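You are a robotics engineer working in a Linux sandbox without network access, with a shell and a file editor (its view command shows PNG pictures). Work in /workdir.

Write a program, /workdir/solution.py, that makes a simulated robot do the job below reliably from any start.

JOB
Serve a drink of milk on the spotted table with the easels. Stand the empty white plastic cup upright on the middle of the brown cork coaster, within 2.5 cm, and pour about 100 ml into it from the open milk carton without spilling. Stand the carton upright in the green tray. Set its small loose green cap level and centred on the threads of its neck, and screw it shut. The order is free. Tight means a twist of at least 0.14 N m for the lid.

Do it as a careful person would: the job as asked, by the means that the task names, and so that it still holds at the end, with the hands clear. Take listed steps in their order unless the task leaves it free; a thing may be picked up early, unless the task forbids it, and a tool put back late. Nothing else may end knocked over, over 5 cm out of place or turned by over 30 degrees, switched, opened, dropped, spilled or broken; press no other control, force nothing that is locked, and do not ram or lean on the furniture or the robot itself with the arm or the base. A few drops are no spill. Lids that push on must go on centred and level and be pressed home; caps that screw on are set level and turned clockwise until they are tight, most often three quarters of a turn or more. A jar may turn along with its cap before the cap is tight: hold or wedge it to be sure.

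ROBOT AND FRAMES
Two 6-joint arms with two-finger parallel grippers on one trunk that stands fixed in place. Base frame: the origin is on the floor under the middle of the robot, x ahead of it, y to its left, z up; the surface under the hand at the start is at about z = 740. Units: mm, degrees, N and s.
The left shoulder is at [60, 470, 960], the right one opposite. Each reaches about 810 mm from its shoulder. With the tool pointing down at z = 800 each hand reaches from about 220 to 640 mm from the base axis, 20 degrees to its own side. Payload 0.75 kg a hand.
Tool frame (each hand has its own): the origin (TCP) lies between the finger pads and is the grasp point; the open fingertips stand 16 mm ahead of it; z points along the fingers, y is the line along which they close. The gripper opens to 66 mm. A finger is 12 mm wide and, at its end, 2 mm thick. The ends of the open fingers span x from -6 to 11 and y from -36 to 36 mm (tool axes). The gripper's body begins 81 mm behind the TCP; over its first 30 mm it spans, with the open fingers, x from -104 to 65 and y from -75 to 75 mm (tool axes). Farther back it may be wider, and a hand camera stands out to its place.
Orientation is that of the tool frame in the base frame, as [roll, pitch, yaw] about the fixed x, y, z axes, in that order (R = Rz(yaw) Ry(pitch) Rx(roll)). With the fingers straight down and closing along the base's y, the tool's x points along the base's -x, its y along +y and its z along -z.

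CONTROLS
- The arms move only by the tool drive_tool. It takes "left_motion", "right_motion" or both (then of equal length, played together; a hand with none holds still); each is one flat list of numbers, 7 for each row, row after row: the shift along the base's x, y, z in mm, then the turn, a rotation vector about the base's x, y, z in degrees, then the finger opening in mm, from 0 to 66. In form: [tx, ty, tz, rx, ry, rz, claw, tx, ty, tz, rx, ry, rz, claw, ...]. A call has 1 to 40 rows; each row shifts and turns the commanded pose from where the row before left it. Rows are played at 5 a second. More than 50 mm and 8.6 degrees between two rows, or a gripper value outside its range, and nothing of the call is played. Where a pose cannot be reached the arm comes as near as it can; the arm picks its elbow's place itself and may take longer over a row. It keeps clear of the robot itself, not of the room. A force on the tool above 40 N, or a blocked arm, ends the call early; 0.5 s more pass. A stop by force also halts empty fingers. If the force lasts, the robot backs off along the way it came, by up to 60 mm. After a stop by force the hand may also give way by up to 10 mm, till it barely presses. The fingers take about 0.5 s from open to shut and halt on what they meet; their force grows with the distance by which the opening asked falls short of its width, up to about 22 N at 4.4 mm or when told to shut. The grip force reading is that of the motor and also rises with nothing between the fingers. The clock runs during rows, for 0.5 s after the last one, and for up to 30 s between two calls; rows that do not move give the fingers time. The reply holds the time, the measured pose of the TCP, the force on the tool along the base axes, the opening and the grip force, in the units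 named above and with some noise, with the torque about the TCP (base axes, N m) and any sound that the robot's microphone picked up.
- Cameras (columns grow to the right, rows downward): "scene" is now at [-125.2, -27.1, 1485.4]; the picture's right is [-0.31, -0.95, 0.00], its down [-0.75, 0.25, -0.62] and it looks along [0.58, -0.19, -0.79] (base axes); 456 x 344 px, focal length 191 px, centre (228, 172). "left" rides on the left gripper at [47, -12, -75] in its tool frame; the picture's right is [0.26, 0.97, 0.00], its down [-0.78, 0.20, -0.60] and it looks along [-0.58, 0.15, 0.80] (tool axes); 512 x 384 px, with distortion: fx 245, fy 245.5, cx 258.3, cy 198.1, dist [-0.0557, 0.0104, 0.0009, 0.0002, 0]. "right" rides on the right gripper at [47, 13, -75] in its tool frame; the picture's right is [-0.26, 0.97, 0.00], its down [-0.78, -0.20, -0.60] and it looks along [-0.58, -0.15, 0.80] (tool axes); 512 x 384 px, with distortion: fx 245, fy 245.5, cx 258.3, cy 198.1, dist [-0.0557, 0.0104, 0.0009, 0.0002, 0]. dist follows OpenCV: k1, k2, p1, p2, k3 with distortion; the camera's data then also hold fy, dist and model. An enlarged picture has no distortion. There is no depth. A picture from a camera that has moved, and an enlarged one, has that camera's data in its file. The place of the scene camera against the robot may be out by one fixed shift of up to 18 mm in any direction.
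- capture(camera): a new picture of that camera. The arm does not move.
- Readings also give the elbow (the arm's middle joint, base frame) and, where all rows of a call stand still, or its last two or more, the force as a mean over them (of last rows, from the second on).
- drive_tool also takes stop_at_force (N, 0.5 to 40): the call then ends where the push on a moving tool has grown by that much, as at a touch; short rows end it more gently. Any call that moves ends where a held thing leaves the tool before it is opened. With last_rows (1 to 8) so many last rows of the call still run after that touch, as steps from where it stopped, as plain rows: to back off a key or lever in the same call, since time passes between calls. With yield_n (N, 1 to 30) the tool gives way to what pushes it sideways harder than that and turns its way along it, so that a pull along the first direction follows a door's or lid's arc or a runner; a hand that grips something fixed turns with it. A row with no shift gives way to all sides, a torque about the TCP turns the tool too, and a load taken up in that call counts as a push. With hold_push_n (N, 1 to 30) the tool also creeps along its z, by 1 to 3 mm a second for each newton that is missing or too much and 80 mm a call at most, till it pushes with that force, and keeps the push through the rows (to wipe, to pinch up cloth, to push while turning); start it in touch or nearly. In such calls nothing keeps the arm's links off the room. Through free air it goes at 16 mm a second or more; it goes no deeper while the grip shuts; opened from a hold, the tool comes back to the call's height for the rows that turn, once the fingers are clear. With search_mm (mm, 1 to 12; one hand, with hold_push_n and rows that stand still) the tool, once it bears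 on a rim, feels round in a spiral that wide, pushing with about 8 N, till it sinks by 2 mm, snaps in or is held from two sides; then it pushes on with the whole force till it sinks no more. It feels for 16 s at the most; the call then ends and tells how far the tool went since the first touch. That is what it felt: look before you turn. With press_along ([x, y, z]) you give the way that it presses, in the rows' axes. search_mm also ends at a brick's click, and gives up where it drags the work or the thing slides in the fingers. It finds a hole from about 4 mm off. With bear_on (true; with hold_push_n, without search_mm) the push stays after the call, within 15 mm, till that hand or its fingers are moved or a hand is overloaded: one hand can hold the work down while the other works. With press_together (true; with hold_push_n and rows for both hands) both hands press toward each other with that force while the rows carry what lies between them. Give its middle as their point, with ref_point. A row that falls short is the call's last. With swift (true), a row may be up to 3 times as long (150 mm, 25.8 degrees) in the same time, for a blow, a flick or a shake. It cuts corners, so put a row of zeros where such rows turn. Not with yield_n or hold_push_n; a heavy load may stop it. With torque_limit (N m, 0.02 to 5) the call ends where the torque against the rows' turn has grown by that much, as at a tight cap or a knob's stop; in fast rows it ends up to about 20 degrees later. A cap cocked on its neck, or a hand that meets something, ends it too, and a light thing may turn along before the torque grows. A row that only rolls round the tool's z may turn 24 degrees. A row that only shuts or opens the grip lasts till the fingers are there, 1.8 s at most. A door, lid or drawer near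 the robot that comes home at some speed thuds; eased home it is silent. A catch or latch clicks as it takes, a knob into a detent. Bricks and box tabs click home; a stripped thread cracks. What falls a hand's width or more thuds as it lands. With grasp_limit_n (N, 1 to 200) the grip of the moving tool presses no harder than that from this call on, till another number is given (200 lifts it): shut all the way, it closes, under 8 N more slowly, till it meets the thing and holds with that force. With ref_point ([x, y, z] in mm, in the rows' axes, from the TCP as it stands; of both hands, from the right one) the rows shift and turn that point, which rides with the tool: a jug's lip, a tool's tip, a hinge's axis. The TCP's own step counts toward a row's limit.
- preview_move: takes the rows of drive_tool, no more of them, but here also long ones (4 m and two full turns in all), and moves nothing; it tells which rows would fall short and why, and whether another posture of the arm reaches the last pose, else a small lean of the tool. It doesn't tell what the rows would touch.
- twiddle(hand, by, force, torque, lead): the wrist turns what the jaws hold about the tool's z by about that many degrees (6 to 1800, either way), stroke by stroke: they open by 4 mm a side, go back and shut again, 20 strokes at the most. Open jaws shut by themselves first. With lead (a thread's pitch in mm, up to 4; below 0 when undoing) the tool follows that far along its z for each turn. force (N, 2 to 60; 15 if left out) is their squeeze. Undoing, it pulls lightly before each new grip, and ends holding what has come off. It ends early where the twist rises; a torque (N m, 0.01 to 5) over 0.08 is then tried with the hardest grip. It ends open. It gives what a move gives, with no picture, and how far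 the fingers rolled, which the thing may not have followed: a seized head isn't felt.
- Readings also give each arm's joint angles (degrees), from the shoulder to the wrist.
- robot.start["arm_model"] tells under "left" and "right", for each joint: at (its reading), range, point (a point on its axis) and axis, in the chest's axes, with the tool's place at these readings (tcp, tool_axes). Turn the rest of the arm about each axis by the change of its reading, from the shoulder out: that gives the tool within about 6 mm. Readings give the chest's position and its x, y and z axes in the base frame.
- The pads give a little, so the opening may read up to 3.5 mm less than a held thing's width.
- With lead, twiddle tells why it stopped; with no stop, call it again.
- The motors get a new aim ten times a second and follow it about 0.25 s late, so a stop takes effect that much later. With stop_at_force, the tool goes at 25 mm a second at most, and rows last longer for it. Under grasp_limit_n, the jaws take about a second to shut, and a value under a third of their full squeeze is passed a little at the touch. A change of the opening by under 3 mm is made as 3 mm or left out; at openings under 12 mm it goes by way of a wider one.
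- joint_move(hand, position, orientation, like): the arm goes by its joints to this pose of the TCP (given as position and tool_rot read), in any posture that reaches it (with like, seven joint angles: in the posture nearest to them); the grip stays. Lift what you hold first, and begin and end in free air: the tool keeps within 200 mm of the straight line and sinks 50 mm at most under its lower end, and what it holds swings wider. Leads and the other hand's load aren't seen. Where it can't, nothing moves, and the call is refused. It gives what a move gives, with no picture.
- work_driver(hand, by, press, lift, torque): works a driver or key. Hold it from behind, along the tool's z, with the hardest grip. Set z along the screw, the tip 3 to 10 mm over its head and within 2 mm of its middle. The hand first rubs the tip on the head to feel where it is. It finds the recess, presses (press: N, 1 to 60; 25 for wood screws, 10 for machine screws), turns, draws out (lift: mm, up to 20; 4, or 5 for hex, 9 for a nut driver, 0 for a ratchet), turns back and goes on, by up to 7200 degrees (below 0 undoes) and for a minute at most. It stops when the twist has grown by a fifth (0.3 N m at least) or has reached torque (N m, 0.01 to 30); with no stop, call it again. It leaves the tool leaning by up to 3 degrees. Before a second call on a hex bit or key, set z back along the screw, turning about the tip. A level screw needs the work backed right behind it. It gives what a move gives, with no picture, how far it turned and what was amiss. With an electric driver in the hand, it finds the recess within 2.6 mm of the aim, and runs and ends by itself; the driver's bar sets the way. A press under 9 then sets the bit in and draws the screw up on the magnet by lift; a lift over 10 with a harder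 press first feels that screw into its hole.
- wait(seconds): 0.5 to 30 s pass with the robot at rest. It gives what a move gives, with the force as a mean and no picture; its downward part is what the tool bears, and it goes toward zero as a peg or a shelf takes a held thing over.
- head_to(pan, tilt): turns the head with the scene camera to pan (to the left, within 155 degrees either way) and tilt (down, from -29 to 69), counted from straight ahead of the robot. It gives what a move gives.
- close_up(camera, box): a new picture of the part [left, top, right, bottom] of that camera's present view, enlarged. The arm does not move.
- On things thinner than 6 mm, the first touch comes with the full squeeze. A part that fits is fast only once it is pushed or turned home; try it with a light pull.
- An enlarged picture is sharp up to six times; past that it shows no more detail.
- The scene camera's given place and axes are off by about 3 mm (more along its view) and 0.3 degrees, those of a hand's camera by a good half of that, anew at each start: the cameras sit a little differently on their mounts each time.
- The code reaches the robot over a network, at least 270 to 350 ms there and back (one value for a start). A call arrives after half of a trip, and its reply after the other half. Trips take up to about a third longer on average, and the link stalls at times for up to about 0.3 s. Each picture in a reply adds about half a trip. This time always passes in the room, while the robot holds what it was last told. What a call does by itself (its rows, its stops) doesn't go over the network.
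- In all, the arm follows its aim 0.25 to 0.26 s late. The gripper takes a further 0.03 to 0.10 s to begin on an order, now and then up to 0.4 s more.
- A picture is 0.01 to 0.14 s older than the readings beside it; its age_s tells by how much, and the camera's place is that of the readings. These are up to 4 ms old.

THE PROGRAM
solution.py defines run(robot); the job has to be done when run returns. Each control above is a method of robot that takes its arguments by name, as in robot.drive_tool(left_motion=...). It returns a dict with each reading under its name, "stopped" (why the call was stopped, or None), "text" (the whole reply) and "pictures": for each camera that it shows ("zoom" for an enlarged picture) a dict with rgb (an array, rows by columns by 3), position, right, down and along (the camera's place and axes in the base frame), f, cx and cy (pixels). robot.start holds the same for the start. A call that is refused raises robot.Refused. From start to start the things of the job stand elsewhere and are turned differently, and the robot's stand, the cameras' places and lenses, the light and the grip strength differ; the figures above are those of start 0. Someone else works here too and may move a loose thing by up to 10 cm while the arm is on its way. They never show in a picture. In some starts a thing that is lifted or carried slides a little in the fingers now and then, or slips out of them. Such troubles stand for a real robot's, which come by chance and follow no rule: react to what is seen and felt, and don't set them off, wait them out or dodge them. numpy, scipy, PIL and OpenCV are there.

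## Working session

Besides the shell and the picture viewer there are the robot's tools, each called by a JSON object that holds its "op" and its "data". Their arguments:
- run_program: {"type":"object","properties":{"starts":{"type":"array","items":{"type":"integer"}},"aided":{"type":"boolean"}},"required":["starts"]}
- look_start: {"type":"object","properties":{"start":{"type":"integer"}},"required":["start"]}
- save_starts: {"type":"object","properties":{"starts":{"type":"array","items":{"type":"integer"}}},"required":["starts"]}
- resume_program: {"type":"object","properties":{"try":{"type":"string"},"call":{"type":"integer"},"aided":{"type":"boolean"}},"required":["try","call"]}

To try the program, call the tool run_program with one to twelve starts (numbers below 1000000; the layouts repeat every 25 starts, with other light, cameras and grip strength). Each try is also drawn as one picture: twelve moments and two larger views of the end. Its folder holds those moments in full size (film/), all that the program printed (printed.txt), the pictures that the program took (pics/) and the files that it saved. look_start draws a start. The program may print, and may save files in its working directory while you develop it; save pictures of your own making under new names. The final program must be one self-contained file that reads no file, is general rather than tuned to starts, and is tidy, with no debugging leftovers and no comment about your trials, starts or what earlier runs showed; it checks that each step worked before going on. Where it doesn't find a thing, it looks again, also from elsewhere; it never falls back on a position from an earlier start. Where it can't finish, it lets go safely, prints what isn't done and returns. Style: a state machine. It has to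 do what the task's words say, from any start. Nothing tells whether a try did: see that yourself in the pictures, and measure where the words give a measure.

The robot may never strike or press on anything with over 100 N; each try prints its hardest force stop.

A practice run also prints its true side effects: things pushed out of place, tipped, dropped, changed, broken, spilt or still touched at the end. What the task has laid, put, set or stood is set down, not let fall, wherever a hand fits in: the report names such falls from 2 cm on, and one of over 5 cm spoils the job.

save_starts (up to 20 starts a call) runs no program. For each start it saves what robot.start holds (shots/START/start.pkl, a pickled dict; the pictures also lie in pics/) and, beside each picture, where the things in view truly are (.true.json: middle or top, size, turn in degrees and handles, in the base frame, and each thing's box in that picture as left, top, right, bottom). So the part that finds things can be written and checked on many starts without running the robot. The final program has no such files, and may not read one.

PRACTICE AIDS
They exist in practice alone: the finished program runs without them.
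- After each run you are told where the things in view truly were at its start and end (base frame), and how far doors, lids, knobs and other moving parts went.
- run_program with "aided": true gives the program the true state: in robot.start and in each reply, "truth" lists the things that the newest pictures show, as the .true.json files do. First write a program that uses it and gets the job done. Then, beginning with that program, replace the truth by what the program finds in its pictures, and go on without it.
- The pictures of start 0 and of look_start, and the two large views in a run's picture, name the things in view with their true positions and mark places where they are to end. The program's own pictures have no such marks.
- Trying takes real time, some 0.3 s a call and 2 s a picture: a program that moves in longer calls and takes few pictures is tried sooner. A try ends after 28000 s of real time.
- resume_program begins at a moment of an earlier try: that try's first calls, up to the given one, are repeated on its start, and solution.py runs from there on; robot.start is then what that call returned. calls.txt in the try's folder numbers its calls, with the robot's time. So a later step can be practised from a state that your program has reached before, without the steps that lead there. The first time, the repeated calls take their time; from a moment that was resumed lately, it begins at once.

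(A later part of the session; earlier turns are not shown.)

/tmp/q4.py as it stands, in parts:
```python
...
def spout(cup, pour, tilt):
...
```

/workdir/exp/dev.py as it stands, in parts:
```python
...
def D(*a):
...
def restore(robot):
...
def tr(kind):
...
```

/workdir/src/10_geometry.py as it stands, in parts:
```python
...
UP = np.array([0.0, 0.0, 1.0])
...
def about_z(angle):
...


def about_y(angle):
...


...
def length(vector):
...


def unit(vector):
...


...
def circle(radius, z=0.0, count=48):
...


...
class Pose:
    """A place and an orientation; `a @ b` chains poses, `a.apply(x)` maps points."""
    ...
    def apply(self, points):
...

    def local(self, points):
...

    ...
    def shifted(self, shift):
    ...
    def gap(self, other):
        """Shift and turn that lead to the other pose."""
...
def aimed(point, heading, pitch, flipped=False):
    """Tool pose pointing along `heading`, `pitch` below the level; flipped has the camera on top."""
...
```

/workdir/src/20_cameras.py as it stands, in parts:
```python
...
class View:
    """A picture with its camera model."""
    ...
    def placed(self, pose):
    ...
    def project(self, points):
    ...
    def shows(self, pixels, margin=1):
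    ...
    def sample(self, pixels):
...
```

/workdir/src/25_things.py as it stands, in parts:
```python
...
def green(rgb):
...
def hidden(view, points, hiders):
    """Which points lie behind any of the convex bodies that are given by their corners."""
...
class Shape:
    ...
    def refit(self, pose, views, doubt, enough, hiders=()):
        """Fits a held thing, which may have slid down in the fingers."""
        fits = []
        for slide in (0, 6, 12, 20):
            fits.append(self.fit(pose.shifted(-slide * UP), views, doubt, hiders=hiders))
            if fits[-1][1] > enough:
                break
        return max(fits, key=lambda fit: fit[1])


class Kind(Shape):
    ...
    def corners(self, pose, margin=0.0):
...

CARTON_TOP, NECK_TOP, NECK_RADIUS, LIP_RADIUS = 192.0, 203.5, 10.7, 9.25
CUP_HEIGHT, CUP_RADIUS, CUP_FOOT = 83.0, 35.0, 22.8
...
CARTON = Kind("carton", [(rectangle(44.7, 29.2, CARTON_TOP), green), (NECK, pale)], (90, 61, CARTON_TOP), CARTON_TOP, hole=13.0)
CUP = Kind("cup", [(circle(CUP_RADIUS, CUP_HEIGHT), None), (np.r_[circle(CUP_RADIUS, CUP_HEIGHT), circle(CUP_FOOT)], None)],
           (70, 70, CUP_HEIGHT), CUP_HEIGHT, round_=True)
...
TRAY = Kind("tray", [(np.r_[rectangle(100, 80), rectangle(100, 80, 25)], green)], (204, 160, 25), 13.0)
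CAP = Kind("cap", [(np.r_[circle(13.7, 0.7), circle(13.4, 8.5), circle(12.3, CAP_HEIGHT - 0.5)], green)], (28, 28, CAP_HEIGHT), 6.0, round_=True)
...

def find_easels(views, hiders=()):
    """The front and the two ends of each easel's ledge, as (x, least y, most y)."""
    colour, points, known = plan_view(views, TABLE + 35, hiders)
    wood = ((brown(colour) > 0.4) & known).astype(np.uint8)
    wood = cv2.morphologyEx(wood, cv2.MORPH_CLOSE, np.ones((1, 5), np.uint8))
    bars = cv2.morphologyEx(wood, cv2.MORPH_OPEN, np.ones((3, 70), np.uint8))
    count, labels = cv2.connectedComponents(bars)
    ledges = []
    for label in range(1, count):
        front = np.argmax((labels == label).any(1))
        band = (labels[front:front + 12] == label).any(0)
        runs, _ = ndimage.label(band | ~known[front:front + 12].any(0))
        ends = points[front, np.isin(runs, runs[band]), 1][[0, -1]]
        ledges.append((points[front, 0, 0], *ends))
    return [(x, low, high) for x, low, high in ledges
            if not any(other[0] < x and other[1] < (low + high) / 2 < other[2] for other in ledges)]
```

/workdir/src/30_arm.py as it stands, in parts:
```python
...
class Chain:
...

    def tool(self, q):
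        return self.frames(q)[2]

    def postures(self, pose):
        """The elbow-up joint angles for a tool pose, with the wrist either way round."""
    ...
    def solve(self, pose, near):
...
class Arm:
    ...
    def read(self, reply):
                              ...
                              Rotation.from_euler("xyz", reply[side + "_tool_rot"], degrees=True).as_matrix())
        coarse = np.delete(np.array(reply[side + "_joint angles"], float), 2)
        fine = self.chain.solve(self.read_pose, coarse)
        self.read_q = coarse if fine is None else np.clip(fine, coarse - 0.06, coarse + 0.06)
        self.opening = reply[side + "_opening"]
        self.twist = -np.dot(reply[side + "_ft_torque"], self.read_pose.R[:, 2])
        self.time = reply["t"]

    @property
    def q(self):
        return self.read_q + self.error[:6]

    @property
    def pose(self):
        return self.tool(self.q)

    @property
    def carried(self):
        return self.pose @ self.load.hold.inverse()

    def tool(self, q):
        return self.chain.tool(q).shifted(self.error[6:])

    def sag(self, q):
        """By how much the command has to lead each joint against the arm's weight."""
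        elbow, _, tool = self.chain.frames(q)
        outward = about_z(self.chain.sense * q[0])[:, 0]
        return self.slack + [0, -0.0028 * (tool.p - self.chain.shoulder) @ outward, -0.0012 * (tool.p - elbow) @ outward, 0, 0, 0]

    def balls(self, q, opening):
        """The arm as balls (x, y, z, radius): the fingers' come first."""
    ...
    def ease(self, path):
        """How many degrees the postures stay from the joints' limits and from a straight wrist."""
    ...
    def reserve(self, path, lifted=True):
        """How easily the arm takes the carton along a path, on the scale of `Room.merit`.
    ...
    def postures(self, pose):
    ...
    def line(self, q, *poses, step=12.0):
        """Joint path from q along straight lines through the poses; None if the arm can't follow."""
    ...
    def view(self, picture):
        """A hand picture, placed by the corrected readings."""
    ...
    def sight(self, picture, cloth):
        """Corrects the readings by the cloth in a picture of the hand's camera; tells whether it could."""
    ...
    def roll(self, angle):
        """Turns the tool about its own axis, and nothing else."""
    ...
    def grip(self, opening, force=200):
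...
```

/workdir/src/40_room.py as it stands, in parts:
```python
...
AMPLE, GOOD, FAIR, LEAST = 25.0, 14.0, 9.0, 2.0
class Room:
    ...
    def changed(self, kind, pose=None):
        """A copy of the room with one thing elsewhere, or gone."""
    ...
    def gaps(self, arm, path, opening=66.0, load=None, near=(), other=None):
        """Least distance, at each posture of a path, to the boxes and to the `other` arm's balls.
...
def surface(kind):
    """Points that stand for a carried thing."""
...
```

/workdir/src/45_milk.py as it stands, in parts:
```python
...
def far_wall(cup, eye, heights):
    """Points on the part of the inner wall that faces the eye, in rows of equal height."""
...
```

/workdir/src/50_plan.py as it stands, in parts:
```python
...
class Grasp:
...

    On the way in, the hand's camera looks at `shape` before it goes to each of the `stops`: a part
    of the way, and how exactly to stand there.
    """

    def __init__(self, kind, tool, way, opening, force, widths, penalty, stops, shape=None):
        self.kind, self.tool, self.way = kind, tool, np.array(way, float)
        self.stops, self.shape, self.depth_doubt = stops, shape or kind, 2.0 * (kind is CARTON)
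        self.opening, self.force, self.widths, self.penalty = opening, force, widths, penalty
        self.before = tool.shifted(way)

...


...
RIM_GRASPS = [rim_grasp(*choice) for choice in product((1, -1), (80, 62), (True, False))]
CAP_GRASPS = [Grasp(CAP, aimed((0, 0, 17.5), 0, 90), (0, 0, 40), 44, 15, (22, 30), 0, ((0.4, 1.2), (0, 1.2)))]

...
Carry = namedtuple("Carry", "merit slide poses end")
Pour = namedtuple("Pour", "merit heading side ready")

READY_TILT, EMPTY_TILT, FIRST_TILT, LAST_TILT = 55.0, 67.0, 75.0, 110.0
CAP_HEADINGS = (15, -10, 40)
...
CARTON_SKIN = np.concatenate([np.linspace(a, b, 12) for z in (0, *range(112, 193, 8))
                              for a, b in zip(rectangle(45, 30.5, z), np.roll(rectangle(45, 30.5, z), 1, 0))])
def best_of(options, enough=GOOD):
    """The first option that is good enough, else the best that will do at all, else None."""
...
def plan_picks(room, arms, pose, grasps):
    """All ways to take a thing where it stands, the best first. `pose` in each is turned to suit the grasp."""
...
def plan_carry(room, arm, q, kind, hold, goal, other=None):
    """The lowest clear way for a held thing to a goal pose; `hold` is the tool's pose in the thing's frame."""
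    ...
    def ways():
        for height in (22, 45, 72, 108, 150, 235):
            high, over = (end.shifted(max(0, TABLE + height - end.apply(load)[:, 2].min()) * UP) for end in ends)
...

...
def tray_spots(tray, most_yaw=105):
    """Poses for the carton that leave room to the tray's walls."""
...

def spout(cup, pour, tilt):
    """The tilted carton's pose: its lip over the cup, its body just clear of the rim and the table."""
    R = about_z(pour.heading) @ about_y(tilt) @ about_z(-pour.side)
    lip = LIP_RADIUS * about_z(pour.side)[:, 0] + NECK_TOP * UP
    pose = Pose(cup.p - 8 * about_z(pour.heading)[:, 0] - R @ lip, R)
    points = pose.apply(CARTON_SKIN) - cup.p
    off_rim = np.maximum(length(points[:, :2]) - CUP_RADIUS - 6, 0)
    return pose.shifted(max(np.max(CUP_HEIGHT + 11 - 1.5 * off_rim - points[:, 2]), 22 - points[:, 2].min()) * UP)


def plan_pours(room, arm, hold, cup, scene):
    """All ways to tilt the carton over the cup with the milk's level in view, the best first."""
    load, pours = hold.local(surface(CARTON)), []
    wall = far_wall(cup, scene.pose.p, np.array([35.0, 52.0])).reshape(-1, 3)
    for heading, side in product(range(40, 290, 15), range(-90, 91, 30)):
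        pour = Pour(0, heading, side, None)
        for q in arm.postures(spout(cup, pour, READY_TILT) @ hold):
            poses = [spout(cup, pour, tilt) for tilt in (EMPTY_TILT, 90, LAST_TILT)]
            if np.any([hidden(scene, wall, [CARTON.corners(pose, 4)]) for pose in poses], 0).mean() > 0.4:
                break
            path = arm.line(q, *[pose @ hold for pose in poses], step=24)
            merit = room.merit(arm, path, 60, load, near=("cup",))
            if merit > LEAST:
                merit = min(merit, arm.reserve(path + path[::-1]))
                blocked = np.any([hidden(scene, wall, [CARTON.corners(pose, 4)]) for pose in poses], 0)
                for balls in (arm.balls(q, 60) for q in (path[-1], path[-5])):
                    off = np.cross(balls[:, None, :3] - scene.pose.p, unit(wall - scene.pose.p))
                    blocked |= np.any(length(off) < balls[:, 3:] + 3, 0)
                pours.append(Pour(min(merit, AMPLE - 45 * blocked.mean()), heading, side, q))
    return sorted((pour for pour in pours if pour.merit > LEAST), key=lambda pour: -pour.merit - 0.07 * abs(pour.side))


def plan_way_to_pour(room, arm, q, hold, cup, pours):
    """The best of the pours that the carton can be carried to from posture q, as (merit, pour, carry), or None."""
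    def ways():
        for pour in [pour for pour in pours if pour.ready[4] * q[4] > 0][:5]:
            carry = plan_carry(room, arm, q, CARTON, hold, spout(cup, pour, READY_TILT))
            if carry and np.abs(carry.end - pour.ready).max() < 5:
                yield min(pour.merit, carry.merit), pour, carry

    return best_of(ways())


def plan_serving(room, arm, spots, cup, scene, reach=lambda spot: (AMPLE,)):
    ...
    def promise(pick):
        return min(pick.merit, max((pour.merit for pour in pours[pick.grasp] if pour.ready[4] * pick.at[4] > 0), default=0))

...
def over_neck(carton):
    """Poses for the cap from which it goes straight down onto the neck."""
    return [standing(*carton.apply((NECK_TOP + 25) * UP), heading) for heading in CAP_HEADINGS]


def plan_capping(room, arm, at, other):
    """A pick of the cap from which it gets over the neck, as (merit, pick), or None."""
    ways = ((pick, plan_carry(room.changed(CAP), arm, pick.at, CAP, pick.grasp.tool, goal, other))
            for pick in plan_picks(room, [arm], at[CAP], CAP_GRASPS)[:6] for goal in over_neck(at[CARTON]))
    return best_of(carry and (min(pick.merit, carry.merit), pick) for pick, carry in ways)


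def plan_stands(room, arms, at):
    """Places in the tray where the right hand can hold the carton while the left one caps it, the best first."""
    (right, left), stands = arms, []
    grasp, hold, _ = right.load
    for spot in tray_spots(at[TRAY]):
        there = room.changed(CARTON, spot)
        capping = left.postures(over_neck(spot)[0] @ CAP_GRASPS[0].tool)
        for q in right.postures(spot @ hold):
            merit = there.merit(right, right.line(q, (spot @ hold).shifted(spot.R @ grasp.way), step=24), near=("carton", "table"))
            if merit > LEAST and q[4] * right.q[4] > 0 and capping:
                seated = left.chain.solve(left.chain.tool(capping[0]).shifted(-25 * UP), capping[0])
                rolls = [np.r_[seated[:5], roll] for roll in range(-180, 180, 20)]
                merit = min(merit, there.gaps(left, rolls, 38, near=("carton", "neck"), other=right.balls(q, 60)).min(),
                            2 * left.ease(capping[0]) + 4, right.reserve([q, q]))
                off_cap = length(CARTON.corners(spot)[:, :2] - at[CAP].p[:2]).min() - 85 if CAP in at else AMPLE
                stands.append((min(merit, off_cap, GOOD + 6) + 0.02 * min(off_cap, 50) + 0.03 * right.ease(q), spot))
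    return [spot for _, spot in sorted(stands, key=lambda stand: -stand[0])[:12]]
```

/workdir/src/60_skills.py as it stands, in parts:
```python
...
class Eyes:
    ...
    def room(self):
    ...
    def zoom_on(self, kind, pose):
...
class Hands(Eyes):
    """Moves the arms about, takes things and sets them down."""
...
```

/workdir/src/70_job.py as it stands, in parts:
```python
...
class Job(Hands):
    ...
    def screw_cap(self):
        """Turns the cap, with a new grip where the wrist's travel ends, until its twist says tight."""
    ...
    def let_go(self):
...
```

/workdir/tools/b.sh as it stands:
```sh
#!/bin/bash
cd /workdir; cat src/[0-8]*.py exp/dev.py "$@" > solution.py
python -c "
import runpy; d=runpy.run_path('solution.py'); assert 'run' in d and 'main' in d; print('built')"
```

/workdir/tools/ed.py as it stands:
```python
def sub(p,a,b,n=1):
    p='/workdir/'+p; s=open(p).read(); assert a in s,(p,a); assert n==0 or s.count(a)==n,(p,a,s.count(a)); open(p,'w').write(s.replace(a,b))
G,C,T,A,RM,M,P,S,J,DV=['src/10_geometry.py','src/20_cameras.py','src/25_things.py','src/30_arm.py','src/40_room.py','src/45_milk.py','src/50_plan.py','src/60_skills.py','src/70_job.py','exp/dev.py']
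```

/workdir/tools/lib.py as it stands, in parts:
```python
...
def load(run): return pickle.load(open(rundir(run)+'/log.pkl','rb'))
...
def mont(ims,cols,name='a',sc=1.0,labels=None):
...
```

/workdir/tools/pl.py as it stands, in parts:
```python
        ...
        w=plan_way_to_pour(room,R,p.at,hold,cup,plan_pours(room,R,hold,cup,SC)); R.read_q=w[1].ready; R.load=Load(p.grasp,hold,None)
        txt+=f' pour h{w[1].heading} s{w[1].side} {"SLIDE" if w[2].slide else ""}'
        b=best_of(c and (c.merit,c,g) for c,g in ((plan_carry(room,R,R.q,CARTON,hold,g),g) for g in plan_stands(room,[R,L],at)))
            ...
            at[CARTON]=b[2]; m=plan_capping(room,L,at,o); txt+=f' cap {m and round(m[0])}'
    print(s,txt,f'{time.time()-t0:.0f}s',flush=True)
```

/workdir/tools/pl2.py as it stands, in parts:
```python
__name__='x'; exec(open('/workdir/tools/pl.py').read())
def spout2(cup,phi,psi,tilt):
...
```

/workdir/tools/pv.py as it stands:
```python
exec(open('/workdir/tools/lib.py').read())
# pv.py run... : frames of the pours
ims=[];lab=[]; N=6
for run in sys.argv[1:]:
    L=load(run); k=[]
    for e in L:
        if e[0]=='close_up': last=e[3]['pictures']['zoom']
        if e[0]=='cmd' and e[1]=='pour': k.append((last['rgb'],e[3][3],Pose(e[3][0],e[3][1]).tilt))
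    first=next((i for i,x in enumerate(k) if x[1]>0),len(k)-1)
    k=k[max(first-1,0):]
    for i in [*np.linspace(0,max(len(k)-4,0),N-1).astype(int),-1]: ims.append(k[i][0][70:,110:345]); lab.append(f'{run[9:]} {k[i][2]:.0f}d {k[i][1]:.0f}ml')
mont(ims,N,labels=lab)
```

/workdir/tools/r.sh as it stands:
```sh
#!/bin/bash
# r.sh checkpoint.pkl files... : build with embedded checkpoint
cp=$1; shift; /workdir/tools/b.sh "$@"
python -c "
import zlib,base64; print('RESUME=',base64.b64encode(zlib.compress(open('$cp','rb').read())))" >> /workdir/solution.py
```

{"op": "resume_program", "data": {"try": "029_start8", "call": 189, "aided": true}}

```text
start 8: the program crashed; ended at 509 s after 79 calls; force stops 0; side effects: long life carton is still touched; long life carton/cap is still touched; picture: runs/031_start8/film.png
truly, at the start (base frame, mm): plastic cup middle [598.0, -187.0, 782.0], turned 105.0 degrees; cork coaster back middle [377.0, -200.0, 742.0], turned -166.0 degrees; long life milk carton middle [431.0, -77.0, 842.0], turned -134.0 degrees; finished tray top [440.0, 90.0, 744.0], turned -90.0 degrees; finished work tray middle [440.0, 90.0, 752.0], turned -90.0 degrees; lid middle [400.0, 220.0, 745.0], turned 180.0 degrees; paint palette middle [450.0, -900.0, 745.0], turned -168.0 degrees; pencil sketch middle [465.0, -635.0, 740.0], its own corners [[565.0, -535.0, 740.0], [355.0, -546.0, 740.0], [365.0, -736.0, 740.0], [575.0, -725.0, 740.0]], 100% lying open; blank canvas middle [653.0, -532.0, 952.0], turned -90.0 degrees
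truly, at the end (base frame, mm): plastic cup middle [382.0, -196.0, 786.0], turned 115.0 degrees; cork coaster back middle [379.0, -199.0, 742.0], turned -165.0 degrees; long life milk carton middle [406.0, 76.0, 847.0], turned -89.0 degrees; finished tray top [440.0, 90.0, 744.0], turned -90.0 degrees; lid middle [403.0, 73.0, 946.0], turned -149.0 degrees; finished work tray middle [440.0, 90.0, 752.0], turned -90.0 degrees; pencil sketch middle [504.0, -175.0, 740.0], its own corners [[495.0, 6.0, 740.0], [330.0, -124.0, 740.0], [514.0, -357.0, 741.0], [679.0, -227.0, 740.0]], 100% lying open; near table easel board middle [673.0, 228.0, 909.0], turned to 56.2 degrees (shut 20.0, open 80.0); flower painting middle [640.0, 278.0, 885.0], turned -90.0 degrees; coloured pencil middle [378.0, -299.0, 744.0], turned -160.0 degrees
truly, parts that move: far table easel board turns from 20 (shut) to 80 (open) degrees: 56.2 at the start, 56.2 to 56.2 on the way, 56.2 at the end; near table easel board turns from 20 (shut) to 80 (open) degrees: 56.2 at the start, 56.2 to 56.2 on the way, 56.2 at the end
calls 268 t 509.2 cpu 2
Traceback (most recent call last):
  File "solution.py", line 1972, in run
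    try: main(robot)
         ~~~~^^^^^^^
  File "solution.py", line 1981, in main
    arm.roll(5)
    ~~~~~~~~^^^
  File "solution.py", line 1917, in g
    b=before and before(*a,**k); r=f(*a,**k)
                                   ~^^^^^^^^
  File "solution.py", line 853, in roll
    self.play_rows([[0, 0, 0, *step, self.claw]] * count + [[0] * 6 + [self.claw]] * 2)
    ~~~~~~~~~~~~~~^^^^^^^^^^^^^^^^^^^^^^^^^^^^^^^^^^^^^^^^^^^^^^^^^^^^^^^^^^^^^^^^^^^^^
  File "solution.py", line 758, in play_rows
    return self.take_reply(reply)
           ~~~~~~~~~~~~~~~^^^^^^^
  File "solution.py", line 765, in take_reply
    raise Stopped(reply["stopped"])
<run_path>.Stopped: stopped in row 3 (left hand): the held thing left the tool; the commanded pose is now the measured one
```

```bash
cd /workdir; grep -v "zoom" runs/031_start8/debug.txt | cut -c1-170 | grep -E "  T |SOUND|STOP|grip|roll (45|12)"; grep -i -E "sound|crack|click" runs/031_start8/printed.txt | head
```

```text
[190 384]   roll 45 q5 41 twist 0.02 open 26.5 [409.8  84.2 960.2] ([406.0, 75.0, 948.0], 75.0, 0) ([406.0, 76.0, 846.0], -90.0, 0)
[191 386]   roll 45 q5 -4 twist 0.04 open 26.5 [409.4  84.3 960. ] ([406.0, 75.0, 947.0], 30.0, 0) ([406.0, 76.0, 846.0], -90.0, 0)
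[192 389]   roll 45 q5 -50 twist 0.04 open 26.5 [408.9  84.4 959.3] ([406.0, 76.0, 947.0], -15.0, 0) ([406.0, 76.0, 846.0], -90.0, 0)
[193 391]   roll 45 q5 -94 twist 0.07 open 26.5 [408.9  84.4 958.6] ([406.0, 76.0, 946.0], -60.0, 0) ([406.0, 76.0, 846.0], -90.0, 0)
[194 393]   roll 12 q5 -106 twist 0.05 open 26.5 [408.9  84.4 958.6] ([406.0, 76.0, 946.0], -72.0, 0) ([406.0, 76.0, 846.0], -90.0, 0)
[195 394]   roll 12 q5 -119 twist 0.03 open 26.5 [408.8  84.7 958.2] ([406.0, 76.0, 946.0], -84.0, 0) ([406.0, 76.0, 846.0], -90.0, 0)
[196 396]   roll 12 q5 -131 twist 0.05 open 26.5 [408.9  84.9 957.8] ([406.0, 76.0, 946.0], -96.0, 0) ([406.0, 76.0, 845.0], -90.0, 0)
[197 398]   roll 12 q5 -142 twist 0.06 open 26.5 [408.9  84.9 957.8] ([406.0, 76.0, 945.0], -108.0, 0) ([406.0, 76.0, 845.0], -90.0, 0)
[198 399]   roll 12 q5 -154 twist 0.06 open 26.5 [409.8  84.9 957.9] ([407.0, 75.0, 945.0], -120.0, 0) ([407.0, 76.0, 845.0], -90.0, 0)
[200 402]   grip l (38,) 38.3 0.0 moved [-0.1 -0.2 -0.1]
[202 411]   grip l (0, 15) 26.6 12.9 moved [-0.7  0.2 -0.5]
[203 413]   roll 12 q5 34 twist 0.13 open 26.6 [409.2  85.2 957.9] ([406.0, 76.0, 945.0], -131.0, 0) ([406.0, 76.0, 846.0], -90.0, 0)
[204 414]   roll 12 q5 22 twist 0.26 open 26.6 [409.2  85.3 957.2] ([406.0, 76.0, 945.0], -142.0, 0) ([406.0, 76.0, 845.0], -90.0, 0)
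[207 418]   T 0.233 lag 0.87 yaw 151.8 ([406.0, 76.0, 945.0], -146.0, 0) ([406.0, 76.0, 846.0], -90.0, 0) 12.8
[210 422]   T 0.272 lag 0.87 yaw 146.8 ([406.0, 76.0, 945.0], -150.0, 0) ([406.0, 76.0, 846.0], -90.0, 0) 12.7
[213 426]   T 0.21 lag 0.87 yaw 141.8 ([406.0, 76.0, 945.0], -150.0, 0) ([406.0, 76.0, 846.0], -90.0, 0) 12.2
[216 431]   T 0.101 lag 0.27 yaw 136.2 ([407.0, 76.0, 945.0], -150.0, 0) ([406.0, 76.0, 846.0], -90.0, 0) 15.8
[219 436]   T 0.237 lag 1.27 yaw 132.2 ([407.0, 76.0, 945.0], -150.0, 0) ([406.0, 76.0, 846.0], -90.0, 0) 15.3
[222 440]   T 0.368 lag 1.28 yaw 127.2 ([407.0, 76.0, 945.0], -150.0, 0) ([407.0, 76.0, 846.0], -90.0, 0) 16.0
[225 444]   T 0.357 lag 1.37 yaw 122.3 ([408.0, 75.0, 945.0], -150.0, 0) ([407.0, 75.0, 846.0], -90.0, 0) 16.4
[228 448]   T 0.23 lag 1.08 yaw 116.9 ([408.0, 75.0, 945.0], -150.0, 0) ([408.0, 75.0, 846.0], -90.0, 0) 15.2
[231 453]   T 0.281 lag 1.18 yaw 112.0 ([409.0, 74.0, 946.0], -150.0, 0) ([409.0, 75.0, 846.0], -90.0, 0) 15.3
[234 457]   T 0.362 lag 1.18 yaw 107.1 ([409.0, 75.0, 945.0], -150.0, 0) ([408.0, 75.0, 846.0], -90.0, 0) 15.5
[237 461]   T 0.291 lag 1.38 yaw 102.3 ([409.0, 74.0, 945.0], -150.0, 0) ([409.0, 75.0, 846.0], -90.0, 0) 15.0
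[240 466]   T 0.25 lag 1.39 yaw 97.3 ([409.0, 74.0, 945.0], -150.0, 0) ([409.0, 74.0, 846.0], -90.0, 0) 13.5
[243 470]   T 0.169 lag 0.59 yaw 91.5 ([409.0, 73.0, 945.0], -150.0, 1) ([409.0, 74.0, 846.0], -90.0, 1) 15.9
[246 475]   T 0.098 lag 0.6 yaw 86.5 ([409.0, 73.0, 945.0], -150.0, 1) ([409.0, 74.0, 846.0], -90.0, 1) 13.9
[249 479]   T 0.07 lag 0.69 yaw 81.6 ([409.0, 72.0, 945.0], -150.0, 1) ([409.0, 74.0, 846.0], -90.0, 1) 15.6
[252 484]   T 0.129 lag 0.89 yaw 76.8 ([409.0, 72.0, 946.0], -150.0, 1) ([409.0, 74.0, 846.0], -90.0, 1) 12.4
[255 488]   T 0.09 lag 0.99 yaw 71.9 ([408.0, 72.0, 946.0], -150.0, 1) ([409.0, 74.0, 846.0], -90.0, 1) 13.5
[258 493]   T 0.09 lag 1.1 yaw 67.0 ([408.0, 72.0, 946.0], -150.0, 1) ([408.0, 74.0, 846.0], -90.0, 1) 13.9
[261 498]   T 0.049 lag 1.1 yaw 62.0 ([407.0, 72.0, 946.0], -150.0, 1) ([408.0, 74.0, 846.0], -90.0, 1) 14.1
[264 502]   T 0.064 lag 0.8 yaw 56.7 ([406.0, 73.0, 946.0], -150.0, 2) ([407.0, 75.0, 846.0], -90.0, 1) 11.9
[267 507]   T 0.046 lag 0.8 yaw 51.7 ([405.0, 73.0, 946.0], -149.0, 2) ([407.0, 75.0, 846.0], -89.0, 2) 14.0
[268 509]    STOP stopped in row 3 (left hand): the held thing left the tool; the commanded pose is now the measured one
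```

```bash
cd /workdir; cat > exp/e_twist.py <<'EOF'
def main(robot):
    name,job=restore(robot); robot.job=job
    arm=job.left
    job.TIGHT=0.12
    job.screw_cap()
    arm.grip(0,200)
    for i in range(12):
        arm.roll(7)
        r=robot.wait(seconds=1.5); t0=arm.twist; arm.read(r)
        job.zoom_on(CARTON,job.at[CARTON])
        D('  T',round(t0,2),round(arm.twist,3),'lag',round(arm.command.gap(arm.read_pose)[5],2),'yaw',round(arm.pose.yaw,1),tr(CAP),tr(CARTON),r['left_grip_force'],arm.opening)
    print(r['text'])
    job.let_go()
EOF
tools/r.sh runs/029_start8/cp_189_screw_cap.pkl exp/e_twist.py
```

```text
built
```

{"op": "resume_program", "data": {"try": "029_start8", "call": 189, "aided": true}}

```text
start 8: the program ran to its end; ended at 479 s after 57 calls; force stops 0; side effects: none; picture: runs/032_start8/film.png
truly, at the start (base frame, mm): plastic cup middle [598.0, -187.0, 782.0], turned 105.0 degrees; cork coaster back middle [377.0, -200.0, 742.0], turned -166.0 degrees; long life milk carton middle [431.0, -77.0, 842.0], turned -134.0 degrees; finished tray top [440.0, 90.0, 744.0], turned -90.0 degrees; finished work tray middle [440.0, 90.0, 752.0], turned -90.0 degrees; lid middle [400.0, 220.0, 745.0], turned 180.0 degrees; paint palette middle [450.0, -900.0, 745.0], turned -168.0 degrees; pencil sketch middle [465.0, -635.0, 740.0], its own corners [[565.0, -535.0, 740.0], [355.0, -546.0, 740.0], [365.0, -736.0, 740.0], [575.0, -725.0, 740.0]], 100% lying open; blank canvas middle [653.0, -532.0, 952.0], turned -90.0 degrees
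truly, at the end (base frame, mm): plastic cup middle [382.0, -196.0, 786.0], turned 115.0 degrees; cork coaster back middle [379.0, -199.0, 742.0], turned -165.0 degrees; long life milk carton middle [407.0, 72.0, 845.0], turned -96.0 degrees; lid middle [406.0, 72.0, 945.0], turned -156.0 degrees; finished work tray middle [440.0, 90.0, 752.0], turned -90.0 degrees; pencil sketch middle [504.0, -175.0, 740.0], its own corners [[495.0, 6.0, 740.0], [330.0, -124.0, 740.0], [514.0, -357.0, 741.0], [679.0, -227.0, 740.0]], 100% lying open; near table easel board middle [673.0, 228.0, 909.0], turned to 56.2 degrees (shut 20.0, open 80.0); flower painting middle [640.0, 278.0, 885.0], turned -90.0 degrees; coloured pencil middle [378.0, -299.0, 744.0], turned -160.0 degrees; near table easel middle [752.0, 228.0, 760.0], turned 180.0 degrees
truly, parts that move: near table easel board turns from 20 (shut) to 80 (open) degrees: 56.2 at the start, 56.2 to 56.2 on the way, 56.2 at the end
t: 465.6
left_position: [408.9, 79.7, 959.6]
left_tool_rot: [179.4, 0.4, 82.3]
left_ft_force: [0.1, 4.7, 0.4]
left_mean force: [-0.04, 4.94, -0.24]
left_ft_torque: [0.17, 0.08, 0.16]
left_opening: 20.2
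left_grip_force: 32.1
left_joint angles: [48.2, 35.1, 0.0, 57.2, -0.1, 87.0, -49.5]
left_elbow: [206.9, 304.8, 1171.2]
right_position: [439.3, 63.1, 849.6]
right_tool_rot: [-169.0, 74.3, -83.1]
right_ft_force: [-0.4, -2.9, 0.1]
right_mean force: [-0.45, -3.49, -0.11]
right_ft_torque: [0.22, -0.01, -0.22]
right_opening: 60.1
right_grip_force: 33.3
right_joint angles: [43.2, 51.6, 0.0, 79.3, -67.8, -44.5, 43.4]
right_elbow: [258.9, -284.0, 1099.1]
chest position: [0.2, -0.1, 959.8]
chest axes: [[1.0, 0.0, 0.0], [0.0, 1.0, 0.0], [0.0, 0.0, 1.0]]
head pan, tilt: [-0.1, 50.0]
calls 246 t 479.1 cpu 1
```

```bash
cd /workdir; cat runs/032_start8/debug.txt | cut -c1-170 | grep -E "  T |SOUND|STOP|grip"; grep -i -E "sound|crack|click" runs/032_start8/printed.txt | head
```

```text
[200 402]   grip l (38,) 38.3 0.0 moved [ 0.4 -0.1 -1.3]
[202 411]   grip l (0, 15) 26.6 12.4 moved [-0.5 -0.3 -0.4]
[204 414]   grip l (0, 200) 26.3 31.3 moved [-0.1 -0.1  0.1]
[207 418]   T 0.23 0.279 lag 1.02 yaw 162.4 ([406.0, 76.0, 945.0], -137.0, 0) ([406.0, 76.0, 845.0], -90.0, 0) 31.7 26.3
[210 422]   T 0.26 0.34 lag 1.12 yaw 155.5 ([406.0, 76.0, 945.0], -144.0, 0) ([406.0, 76.0, 845.0], -90.0, 0) 32.0 26.3
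[213 426]   T 0.56 0.5 lag 1.62 yaw 148.9 ([406.0, 76.0, 945.0], -150.0, 0) ([407.0, 76.0, 846.0], -90.0, 0) 31.6 26.3
[216 430]   T 0.62 0.602 lag 2.12 yaw 142.5 ([407.0, 76.0, 945.0], -150.0, 0) ([407.0, 76.0, 846.0], -90.0, 0) 32.0 26.3
[219 435]   T 0.54 0.489 lag 1.92 yaw 135.3 ([408.0, 75.0, 945.0], -150.0, 0) ([407.0, 76.0, 846.0], -90.0, 0) 31.0 25.9
[222 439]   T 0.66 0.579 lag 2.12 yaw 128.5 ([408.0, 75.0, 945.0], -151.0, 1) ([408.0, 75.0, 846.0], -90.0, 0) 31.1 25.9
[225 443]   T 0.38 0.362 lag 1.23 yaw 120.6 ([409.0, 75.0, 945.0], -151.0, 1) ([408.0, 75.0, 846.0], -90.0, 0) 30.0 25.7
[228 448]   T 0.52 0.481 lag 1.93 yaw 114.3 ([410.0, 74.0, 945.0], -151.0, 0) ([409.0, 74.0, 846.0], -90.0, 1) 29.2 25.4
[231 452]   T 0.31 0.221 lag 1.13 yaw 106.5 ([410.0, 73.0, 945.0], -151.0, 1) ([410.0, 74.0, 846.0], -90.0, 1) 26.6 24.7
[234 456]   T 0.28 0.252 lag 1.54 yaw 99.9 ([410.0, 73.0, 945.0], -151.0, 1) ([410.0, 74.0, 846.0], -90.0, 1) 30.3 23.6
[237 461]   T 0.34 0.279 lag 1.34 yaw 92.7 ([410.0, 72.0, 946.0], -151.0, 1) ([410.0, 74.0, 846.0], -90.0, 1) 32.3 22.1
[240 466]   T 0.23 0.159 lag 1.04 yaw 85.4 ([410.0, 71.0, 946.0], -150.0, 1) ([410.0, 74.0, 846.0], -90.0, 1) 32.1 20.2
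[242 469]   grip l (44,) 43.9 0.1 moved [ 0.3 -0.2 -0.5]
[245 476]   grip r (66,) 66.1 0.0 moved [-2.8  0.9 -0.9]
```

```bash
cd /workdir; cat > /tmp/a.py <<'EOF'
exec(open('/workdir/tools/lib.py').read())
ims=[]
for r in ('029_start2','029_start3','029_start8','029_start12','029_start15','029_start1'):
    L=load(r); 
    for i,e in enumerate(L):
        if e[0]=='capture' and e[1]=='take_carton': pic=e[3]['pictures']['right']
        if e[0]=='cmd' and e[1]=='fit' and e[2]=='CARTON_BODY' and e[3][1]=='aim': last=(pic,e[3])
    pic,f=last; v=View(pic).placed(Pose(*f[6][0])); pose=Pose(f[4],f[5])
    z=np.arange(60,200,0.5); y=np.arange(-35,35,0.5)
    pts=pose.apply(np.stack([np.full((len(z),len(y)),-45.5),np.tile(y,(len(z),1)),np.tile(z[:,None],(1,len(y)))],-1))
    col=v.sample(v.project(pts)); g=green(col)[:,abs(y)<6].max(1)
    print(r,z[g>0.5][[0,-1]], col[np.searchsorted(z,180),70]); ims.append(col[::-1])
mont(ims,6,sc=1.3)
for r in ('029_start15','029_start12','029_start3'):
    print([(round(e[2],1),round(Pose(e[3][0],e[3][1]).tilt,1),round(e[3][3])) for e in load(r) if e[0]=='cmd' and e[1]=='pour'][-20:])
EOF
python /tmp/a.py; python tools/pv.py 029_start15 029_start12 >/dev/null; cp view/a.png view/b.png; python /tmp/a.py >/dev/null; python - <<'EOF'
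import cv2,numpy as np
a=cv2.imread('/workdir/view/a.png');b=cv2.imread('/workdir/view/b.png');w=max(a.shape[1],b.shape[1])
cv2.imwrite('/workdir/view/a.png',np.vstack([np.pad(x,((0,0),(0,w-x.shape[1]),(0,0))) for x in (a,b)]))
EOF
```

```text
029_start2 [163.5 178.5] [133.1  145.12 120.12]
029_start3 [164. 191.] [ 73.94 120.06  84.03]
029_start8 [163.5 197. ] [ 67.37 102.34  68.03]
029_start12 [163.5 191. ] [35.   67.06 36.09]
029_start15 [164. 190.] [ 86.36 118.36  86.42]
029_start1 [163.5 198. ] [ 80.22 121.85  80.8 ]
[(255.2, np.float64(97.6), 0), (257.8, np.float64(99.1), 0), (260.5, np.float64(100.3), 45), (263.4, np.float64(99.1), 40), (266.1, np.float64(99.7), 44), (268.8, np.float64(100.9), 59), (271.3, np.float64(101.1), 59), (273.9, np.float64(102.1), 58), (276.6, np.float64(103.3), 74), (279.3, np.float64(102.4), 91), (282.0, np.float64(101.7), 97), (284.7, np.float64(101.7), 86), (288.1, np.float64(87.2), 86), (294.5, np.float64(87.5), 86), (298.7, np.float64(101.3), 85), (301.4, np.float64(102.2), 88), (303.9, np.float64(102.5), 85), (306.6, np.float64(103.4), 102), (310.1, np.float64(89.6), 94), (316.5, np.float64(89.3), 95)]
[(262.6, np.float64(95.3), 0), (265.3, np.float64(96.8), 0), (267.9, np.float64(97.9), 0), (270.5, np.float64(99.1), 0), (273.0, np.float64(100.1), 31), (275.6, np.float64(98.8), 36), (278.1, np.float64(99.6), 40), (280.7, np.float64(100.9), 173), (284.1, np.float64(87.6), 59), (290.6, np.float64(87.2), 57), (294.8, np.float64(100.8), 55), (297.3, np.float64(102.3), 70), (299.7, np.float64(101.4), 67), (302.3, np.float64(102.8), 73), (304.6, np.float64(103.0), 78), (306.9, np.float64(103.1), 85), (309.2, np.float64(103.2), 88), (311.6, np.float64(103.3), 97), (315.0, np.float64(89.7), 98), (321.1, np.float64(89.3), 95)]
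[(237.7, np.float64(100.3), 0), (240.2, np.float64(101.5), 0), (242.7, np.float64(102.5), 28), (245.2, np.float64(101.1), 37), (247.5, np.float64(101.6), 38), (250.0, np.float64(103.0), 47), (252.3, np.float64(103.9), 60), (254.7, np.float64(103.2), 64), (257.2, np.float64(104.2), 68), (259.7, np.float64(104.8), 80), (262.1, np.float64(104.6), 86), (264.4, np.float64(104.5), 84), (266.7, np.float64(104.6), 86), (269.2, np.float64(105.5), 93), (271.3, np.float64(105.5), 93), (273.7, np.float64(106.3), 95), (276.0, np.float64(106.6), 98), (278.4, np.float64(107.0), 101), (281.7, np.float64(92.9), 101), (287.8, np.float64(92.9), 99)]
```

View /workdir/view/a.png

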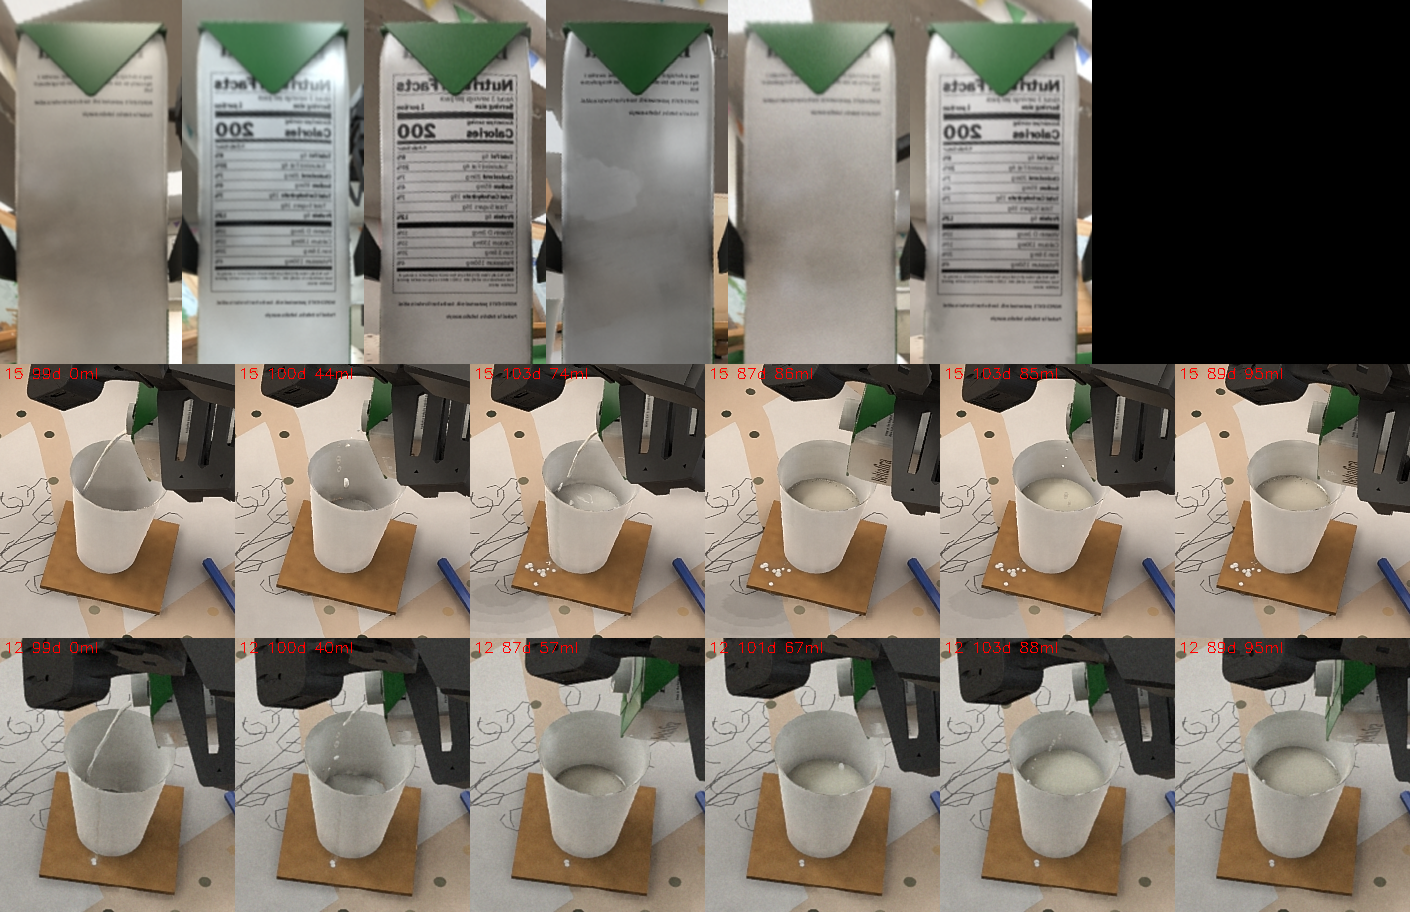

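```bash
cd /workdir; cat > /tmp/e1.py <<'EOF'
exec(open('/workdir/tools/ed.py').read())
# things
sub(T,"for slide in (0, 6, 12, 20):","for slide in (0, 6, 12, 20, 29):")
sub(T,"CARTON_TOP, NECK_TOP, NECK_RADIUS, LIP_RADIUS = 192.0, 203.5, 10.7, 9.25","FLAP_TIP, CARTON_TOP, NECK_TOP, NECK_RADIUS, LIP_RADIUS = 163.5, 192.0, 203.5, 10.7, 9.25")
sub(T,'''def find_easels(''','''def flap_shift(view, carton):
    """How far below its place the tip of the green flap shows on the carton's near, narrow face; 0 if it is out of view."""
    heights = np.arange(65.0, CARTON_TOP)
    pixels = view.project(carton.apply([[(-45.5, y, z) for y in range(-5, 6)] for z in heights]))
    flap = ndimage.binary_opening(((green(view.sample(pixels)) > 0.5) & view.shows(pixels)).any(1), np.ones(4))
    return FLAP_TIP - heights[np.argmax(flap)] if flap.any() else 0.0


def shows_cap(view, carton):
    """Whether the green cap, not the white neck, tops the carton."""
    return green(view.sample(view.project(carton.apply([circle(radius, NECK_TOP + 1) for radius in (4, 8)])))).mean() > 0.35


def find_easels(''')
# arm
sub(A,'''    def tool(self, q):
        return self.chain.tool(q).shifted''','''    @property
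    def slide(self):
        """How far the load has slid down in the fingers."""
        return self.load.hold.p[2] - self.load.grasp.tool.p[2]

    @property
    def slipping(self):
        return self.slide > self.load.grasp.give

    @property
    def holds(self):
        return self.load is not None and self.load.grasp.holds(self.opening)

    def tool(self, q):
        return self.chain.tool(q).shifted''')
# plan
sub(P,'''    of the way, and how exactly to stand there.
    """
''','''    of the way, and how exactly to stand there. A thing that slides by more than `give` is taken anew.
    """
''')
sub(P,"self.stops, self.shape, self.depth_doubt = stops, shape or kind, 2.0 * (kind is CARTON)",
"self.stops, self.shape, self.depth_doubt = stops, shape or kind, 2.0 * (kind is CARTON)\n        self.give, self.sway = {CARTON: (14.0, 2.0), CUP: (9.0, 4.0), CAP: (3.5, 0.5)}[kind]")
sub(P,"44, 15, (22, 30)","44, 19, (24, 30)")
sub(P,"READY_TILT, EMPTY_TILT, FIRST_TILT, LAST_TILT = 55.0, 67.0, 75.0, 110.0","READY_TILT, FIRST_TILT, LAST_TILT = 66.0, 77.0, 110.0")
s=open('/workdir/'+P).read()
a=s.index("def spout("); b=s.index("def plan_way_to_pour(")
s=s[:a]+'''def spout(cup, pour, tilt):
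    """The tilted carton's pose: its lip over the cup, its body just clear of the rim and well above the table."""
    R = about_z(pour.heading) @ about_y(tilt) @ about_z(-pour.side)
    lip = LIP_RADIUS * about_z(pour.side)[:, 0] + NECK_TOP * UP
    pose = Pose(cup.p - 8 * about_z(pour.heading)[:, 0] - R @ lip, R)
    points = pose.apply(CARTON_SKIN) - cup.p
    off_rim = np.maximum(length(points[:, :2]) - CUP_RADIUS - 6, 0)
    return pose.shifted(max(np.max(CUP_HEIGHT + 10 - 1.5 * off_rim - points[:, 2]), 70 - points[:, 2].min()) * UP)


def shadowed(eye, points, balls):
    """Which points have a ball in their line of sight."""
    return np.any(length(np.cross(balls[:, None, :3] - eye, unit(points - eye))) < balls[:, 3:] + 3, 0)


def plan_pours(room, arm, hold, cup, scene):
    """All ways to tilt the carton over the cup with the milk's level in view, the best first.

    The bonus goes to a short fall of the milk, and to a carton whose top the scene camera sees.
    """
    load, eye, pours = hold.local(surface(CARTON)), scene.pose.p, []
    wall = far_wall(cup, eye, np.array([35.0, 52.0])).reshape(-1, 3)
    for heading, side in product(range(40, 290, 10), (90, -90, 75, -75, 55, -55, 25, -25, 0)):
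        pour = Pour(0, 0, heading, side, None)
        for q in arm.postures(spout(cup, pour, READY_TILT) @ hold):
            poses = [spout(cup, pour, tilt) for tilt in (FIRST_TILT, 92, LAST_TILT)]
            blocked = np.any([hidden(scene, wall, [CARTON.corners(pose, 4)]) for pose in poses], 0)
            path = arm.line(q, *[pose @ hold for pose in poses], step=24) if blocked.mean() < 0.4 else None
            merit = room.merit(arm, path, 60, load, near=("cup",))
            if merit > LEAST:
                balls = np.concatenate([arm.balls(stop, 60) for stop in (path[-1], path[-4])])
                blocked |= shadowed(eye, wall, balls)
                top = poses[1].apply(circle(30, CARTON_TOP, 12))
                seen = (1 - shadowed(eye, top, balls).mean()) * (poses[1].R[:, 2] @ unit(eye - top[0]) > 0.12)
                fall = poses[1].apply(NECK_TOP * UP)[2] - LIP_RADIUS - cup.p[2] - CUP_HEIGHT
                pours.append(Pour(min(merit, arm.reserve(path + path[::-1]), AMPLE - 45 * blocked.mean()),
                                  0.2 * (56 - fall) + 2.5 * seen, heading, side, q))
    return sorted((pour for pour in pours if pour.merit > LEAST), key=lambda pour: -worth(pour, AMPLE) - 0.02 * pour.merit)


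def worth(pour, merit):
    return min(pour.merit, merit, GOOD) + pour.bonus


'''+s[b:]
open('/workdir/'+P,'w').write(s)
sub(P,'"merit heading side ready"','"merit bonus heading side ready"')
sub(P,"yield min(pour.merit, carry.merit), pour, carry","yield worth(pour, carry.merit), pour, carry")
sub(P,"max((pour.merit for pour in pours[pick.grasp]","max((worth(pour, AMPLE) for pour in pours[pick.grasp]")
sub(P,"(NECK_TOP + 25) * UP","(NECK_TOP + 20) * UP")
sub(P,"(22, 45, 72, 108, 150, 235)","(22, 45, 72, 108, 150, 228)")
s=open('/workdir/'+P).read()
a=s.index("def plan_capping(")
s=s[:a]+'''def plan_capping(room, arm, at, other):
    """A pick of the cap from which it gets over the neck, as (merit, pick), or None."""
    ways = ((pick, plan_carry(room.changed(CAP), arm, pick.at, CAP, pick.grasp.tool, goal, other))
            for pick in plan_picks(room, [arm], at[CAP], CAP_GRASPS)[:5] for goal in over_neck(at[CARTON]))
    return best_of(carry and (min(pick.merit, carry.merit), pick) for pick, carry in ways)


def plan_standing(room, arms, at):
    """A carry of the carton to where, in the tray, the right hand can hold it while the left one caps it.

    Returns (merit, carry, spot), or None.
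    """
    (right, left), stands = arms, []
    grasp, hold, _ = right.load
    for spot in tray_spots(at[TRAY]):
        there = room.changed(CARTON, spot)
        capping = left.postures(over_neck(spot)[0] @ CAP_GRASPS[0].tool)
        for q in right.postures(spot @ hold):
            merit = there.merit(right, right.line(q, (spot @ hold).shifted(spot.R @ grasp.way), step=24), near=("carton", "table"))
            if merit > LEAST and q[4] * right.q[4] > 0 and capping:
                seated = left.chain.solve(left.chain.tool(capping[0]).shifted(-25 * UP), capping[0])
                rolls = [np.r_[seated[:5], roll] for roll in range(-180, 180, 20)]
                picks = [AMPLE] if left.load else [pick.merit for pick in plan_picks(there, [left], at[CAP], CAP_GRASPS)]
                merit = min(merit, there.gaps(left, rolls, 38, near=("carton", "neck"), other=right.balls(q, 60)).min(),
                            2 * left.ease(capping[0]), right.reserve([q, q]), max(picks, default=0))
                stands.append((min(merit, GOOD + 6) + 0.03 * right.ease(q), spot))

    def ways():
        for merit, spot in sorted(stands, key=lambda stand: -stand[0])[:12]:
            carry = plan_carry(room, right, right.q, CARTON, hold, spot, left.balls(left.q, left.opening))
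            if carry:
                capping = (AMPLE,) if left.load else plan_capping(room.changed(CARTON, spot), left, {**at, CARTON: spot}, right.balls(carry.end, 60))
                yield capping and (min(merit, carry.merit, capping[0]), carry, spot)

    return best_of(ways(), FAIR + 2)
'''
open('/workdir/'+P,'w').write(s)
EOF
python /tmp/e1.py
python - <<'EOF'
exec(open('/workdir/tools/ed.py').read())
s=open('/workdir/tools/pl.py').read()
a=s.index("        txt+=f' pour h"); b=s.index("    print(s,txt")
s=s[:a]+'''        txt+=f' pour h{w[1].heading} s{w[1].side} m{w[1].merit:.0f}+{w[1].bonus:.1f} c{w[2].merit:.0f} {"SLIDE" if w[2].slide else ""}'
        L.read_q=L.postures(aimed(Hands.PARKING['left'],0,90))[0]; t1=time.time()
        b=plan_standing(room,[R,L],at)
        txt+=f' stand {b and (round(b[0]),(b[2].p-at[TRAY].p)[:2].round(),round(b[2].yaw),round(b[1].end[2]))} {time.time()-t1:.0f}s'
'''+s[b:]
open('/workdir/tools/pl.py','w').write(s)
EOF
(python tools/pl.py 0 1 2 3 4 5 6 7 8 9 10 11 12 > /tmp/pl_a.txt 2>&1 & python tools/pl.py 13 14 15 16 17 18 19 20 21 22 23 24 > /tmp/pl_b.txt 2>&1; wait); cat /tmp/pl_a.txt /tmp/pl_b.txt | sed 's/\[cup [^]]*serve None\]//; s/array//g' | cut -c1-330
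```

```text
Still running in the background as job /tmp/bash_jobs.1000/a7781c6ce649 (pid 6302).
```

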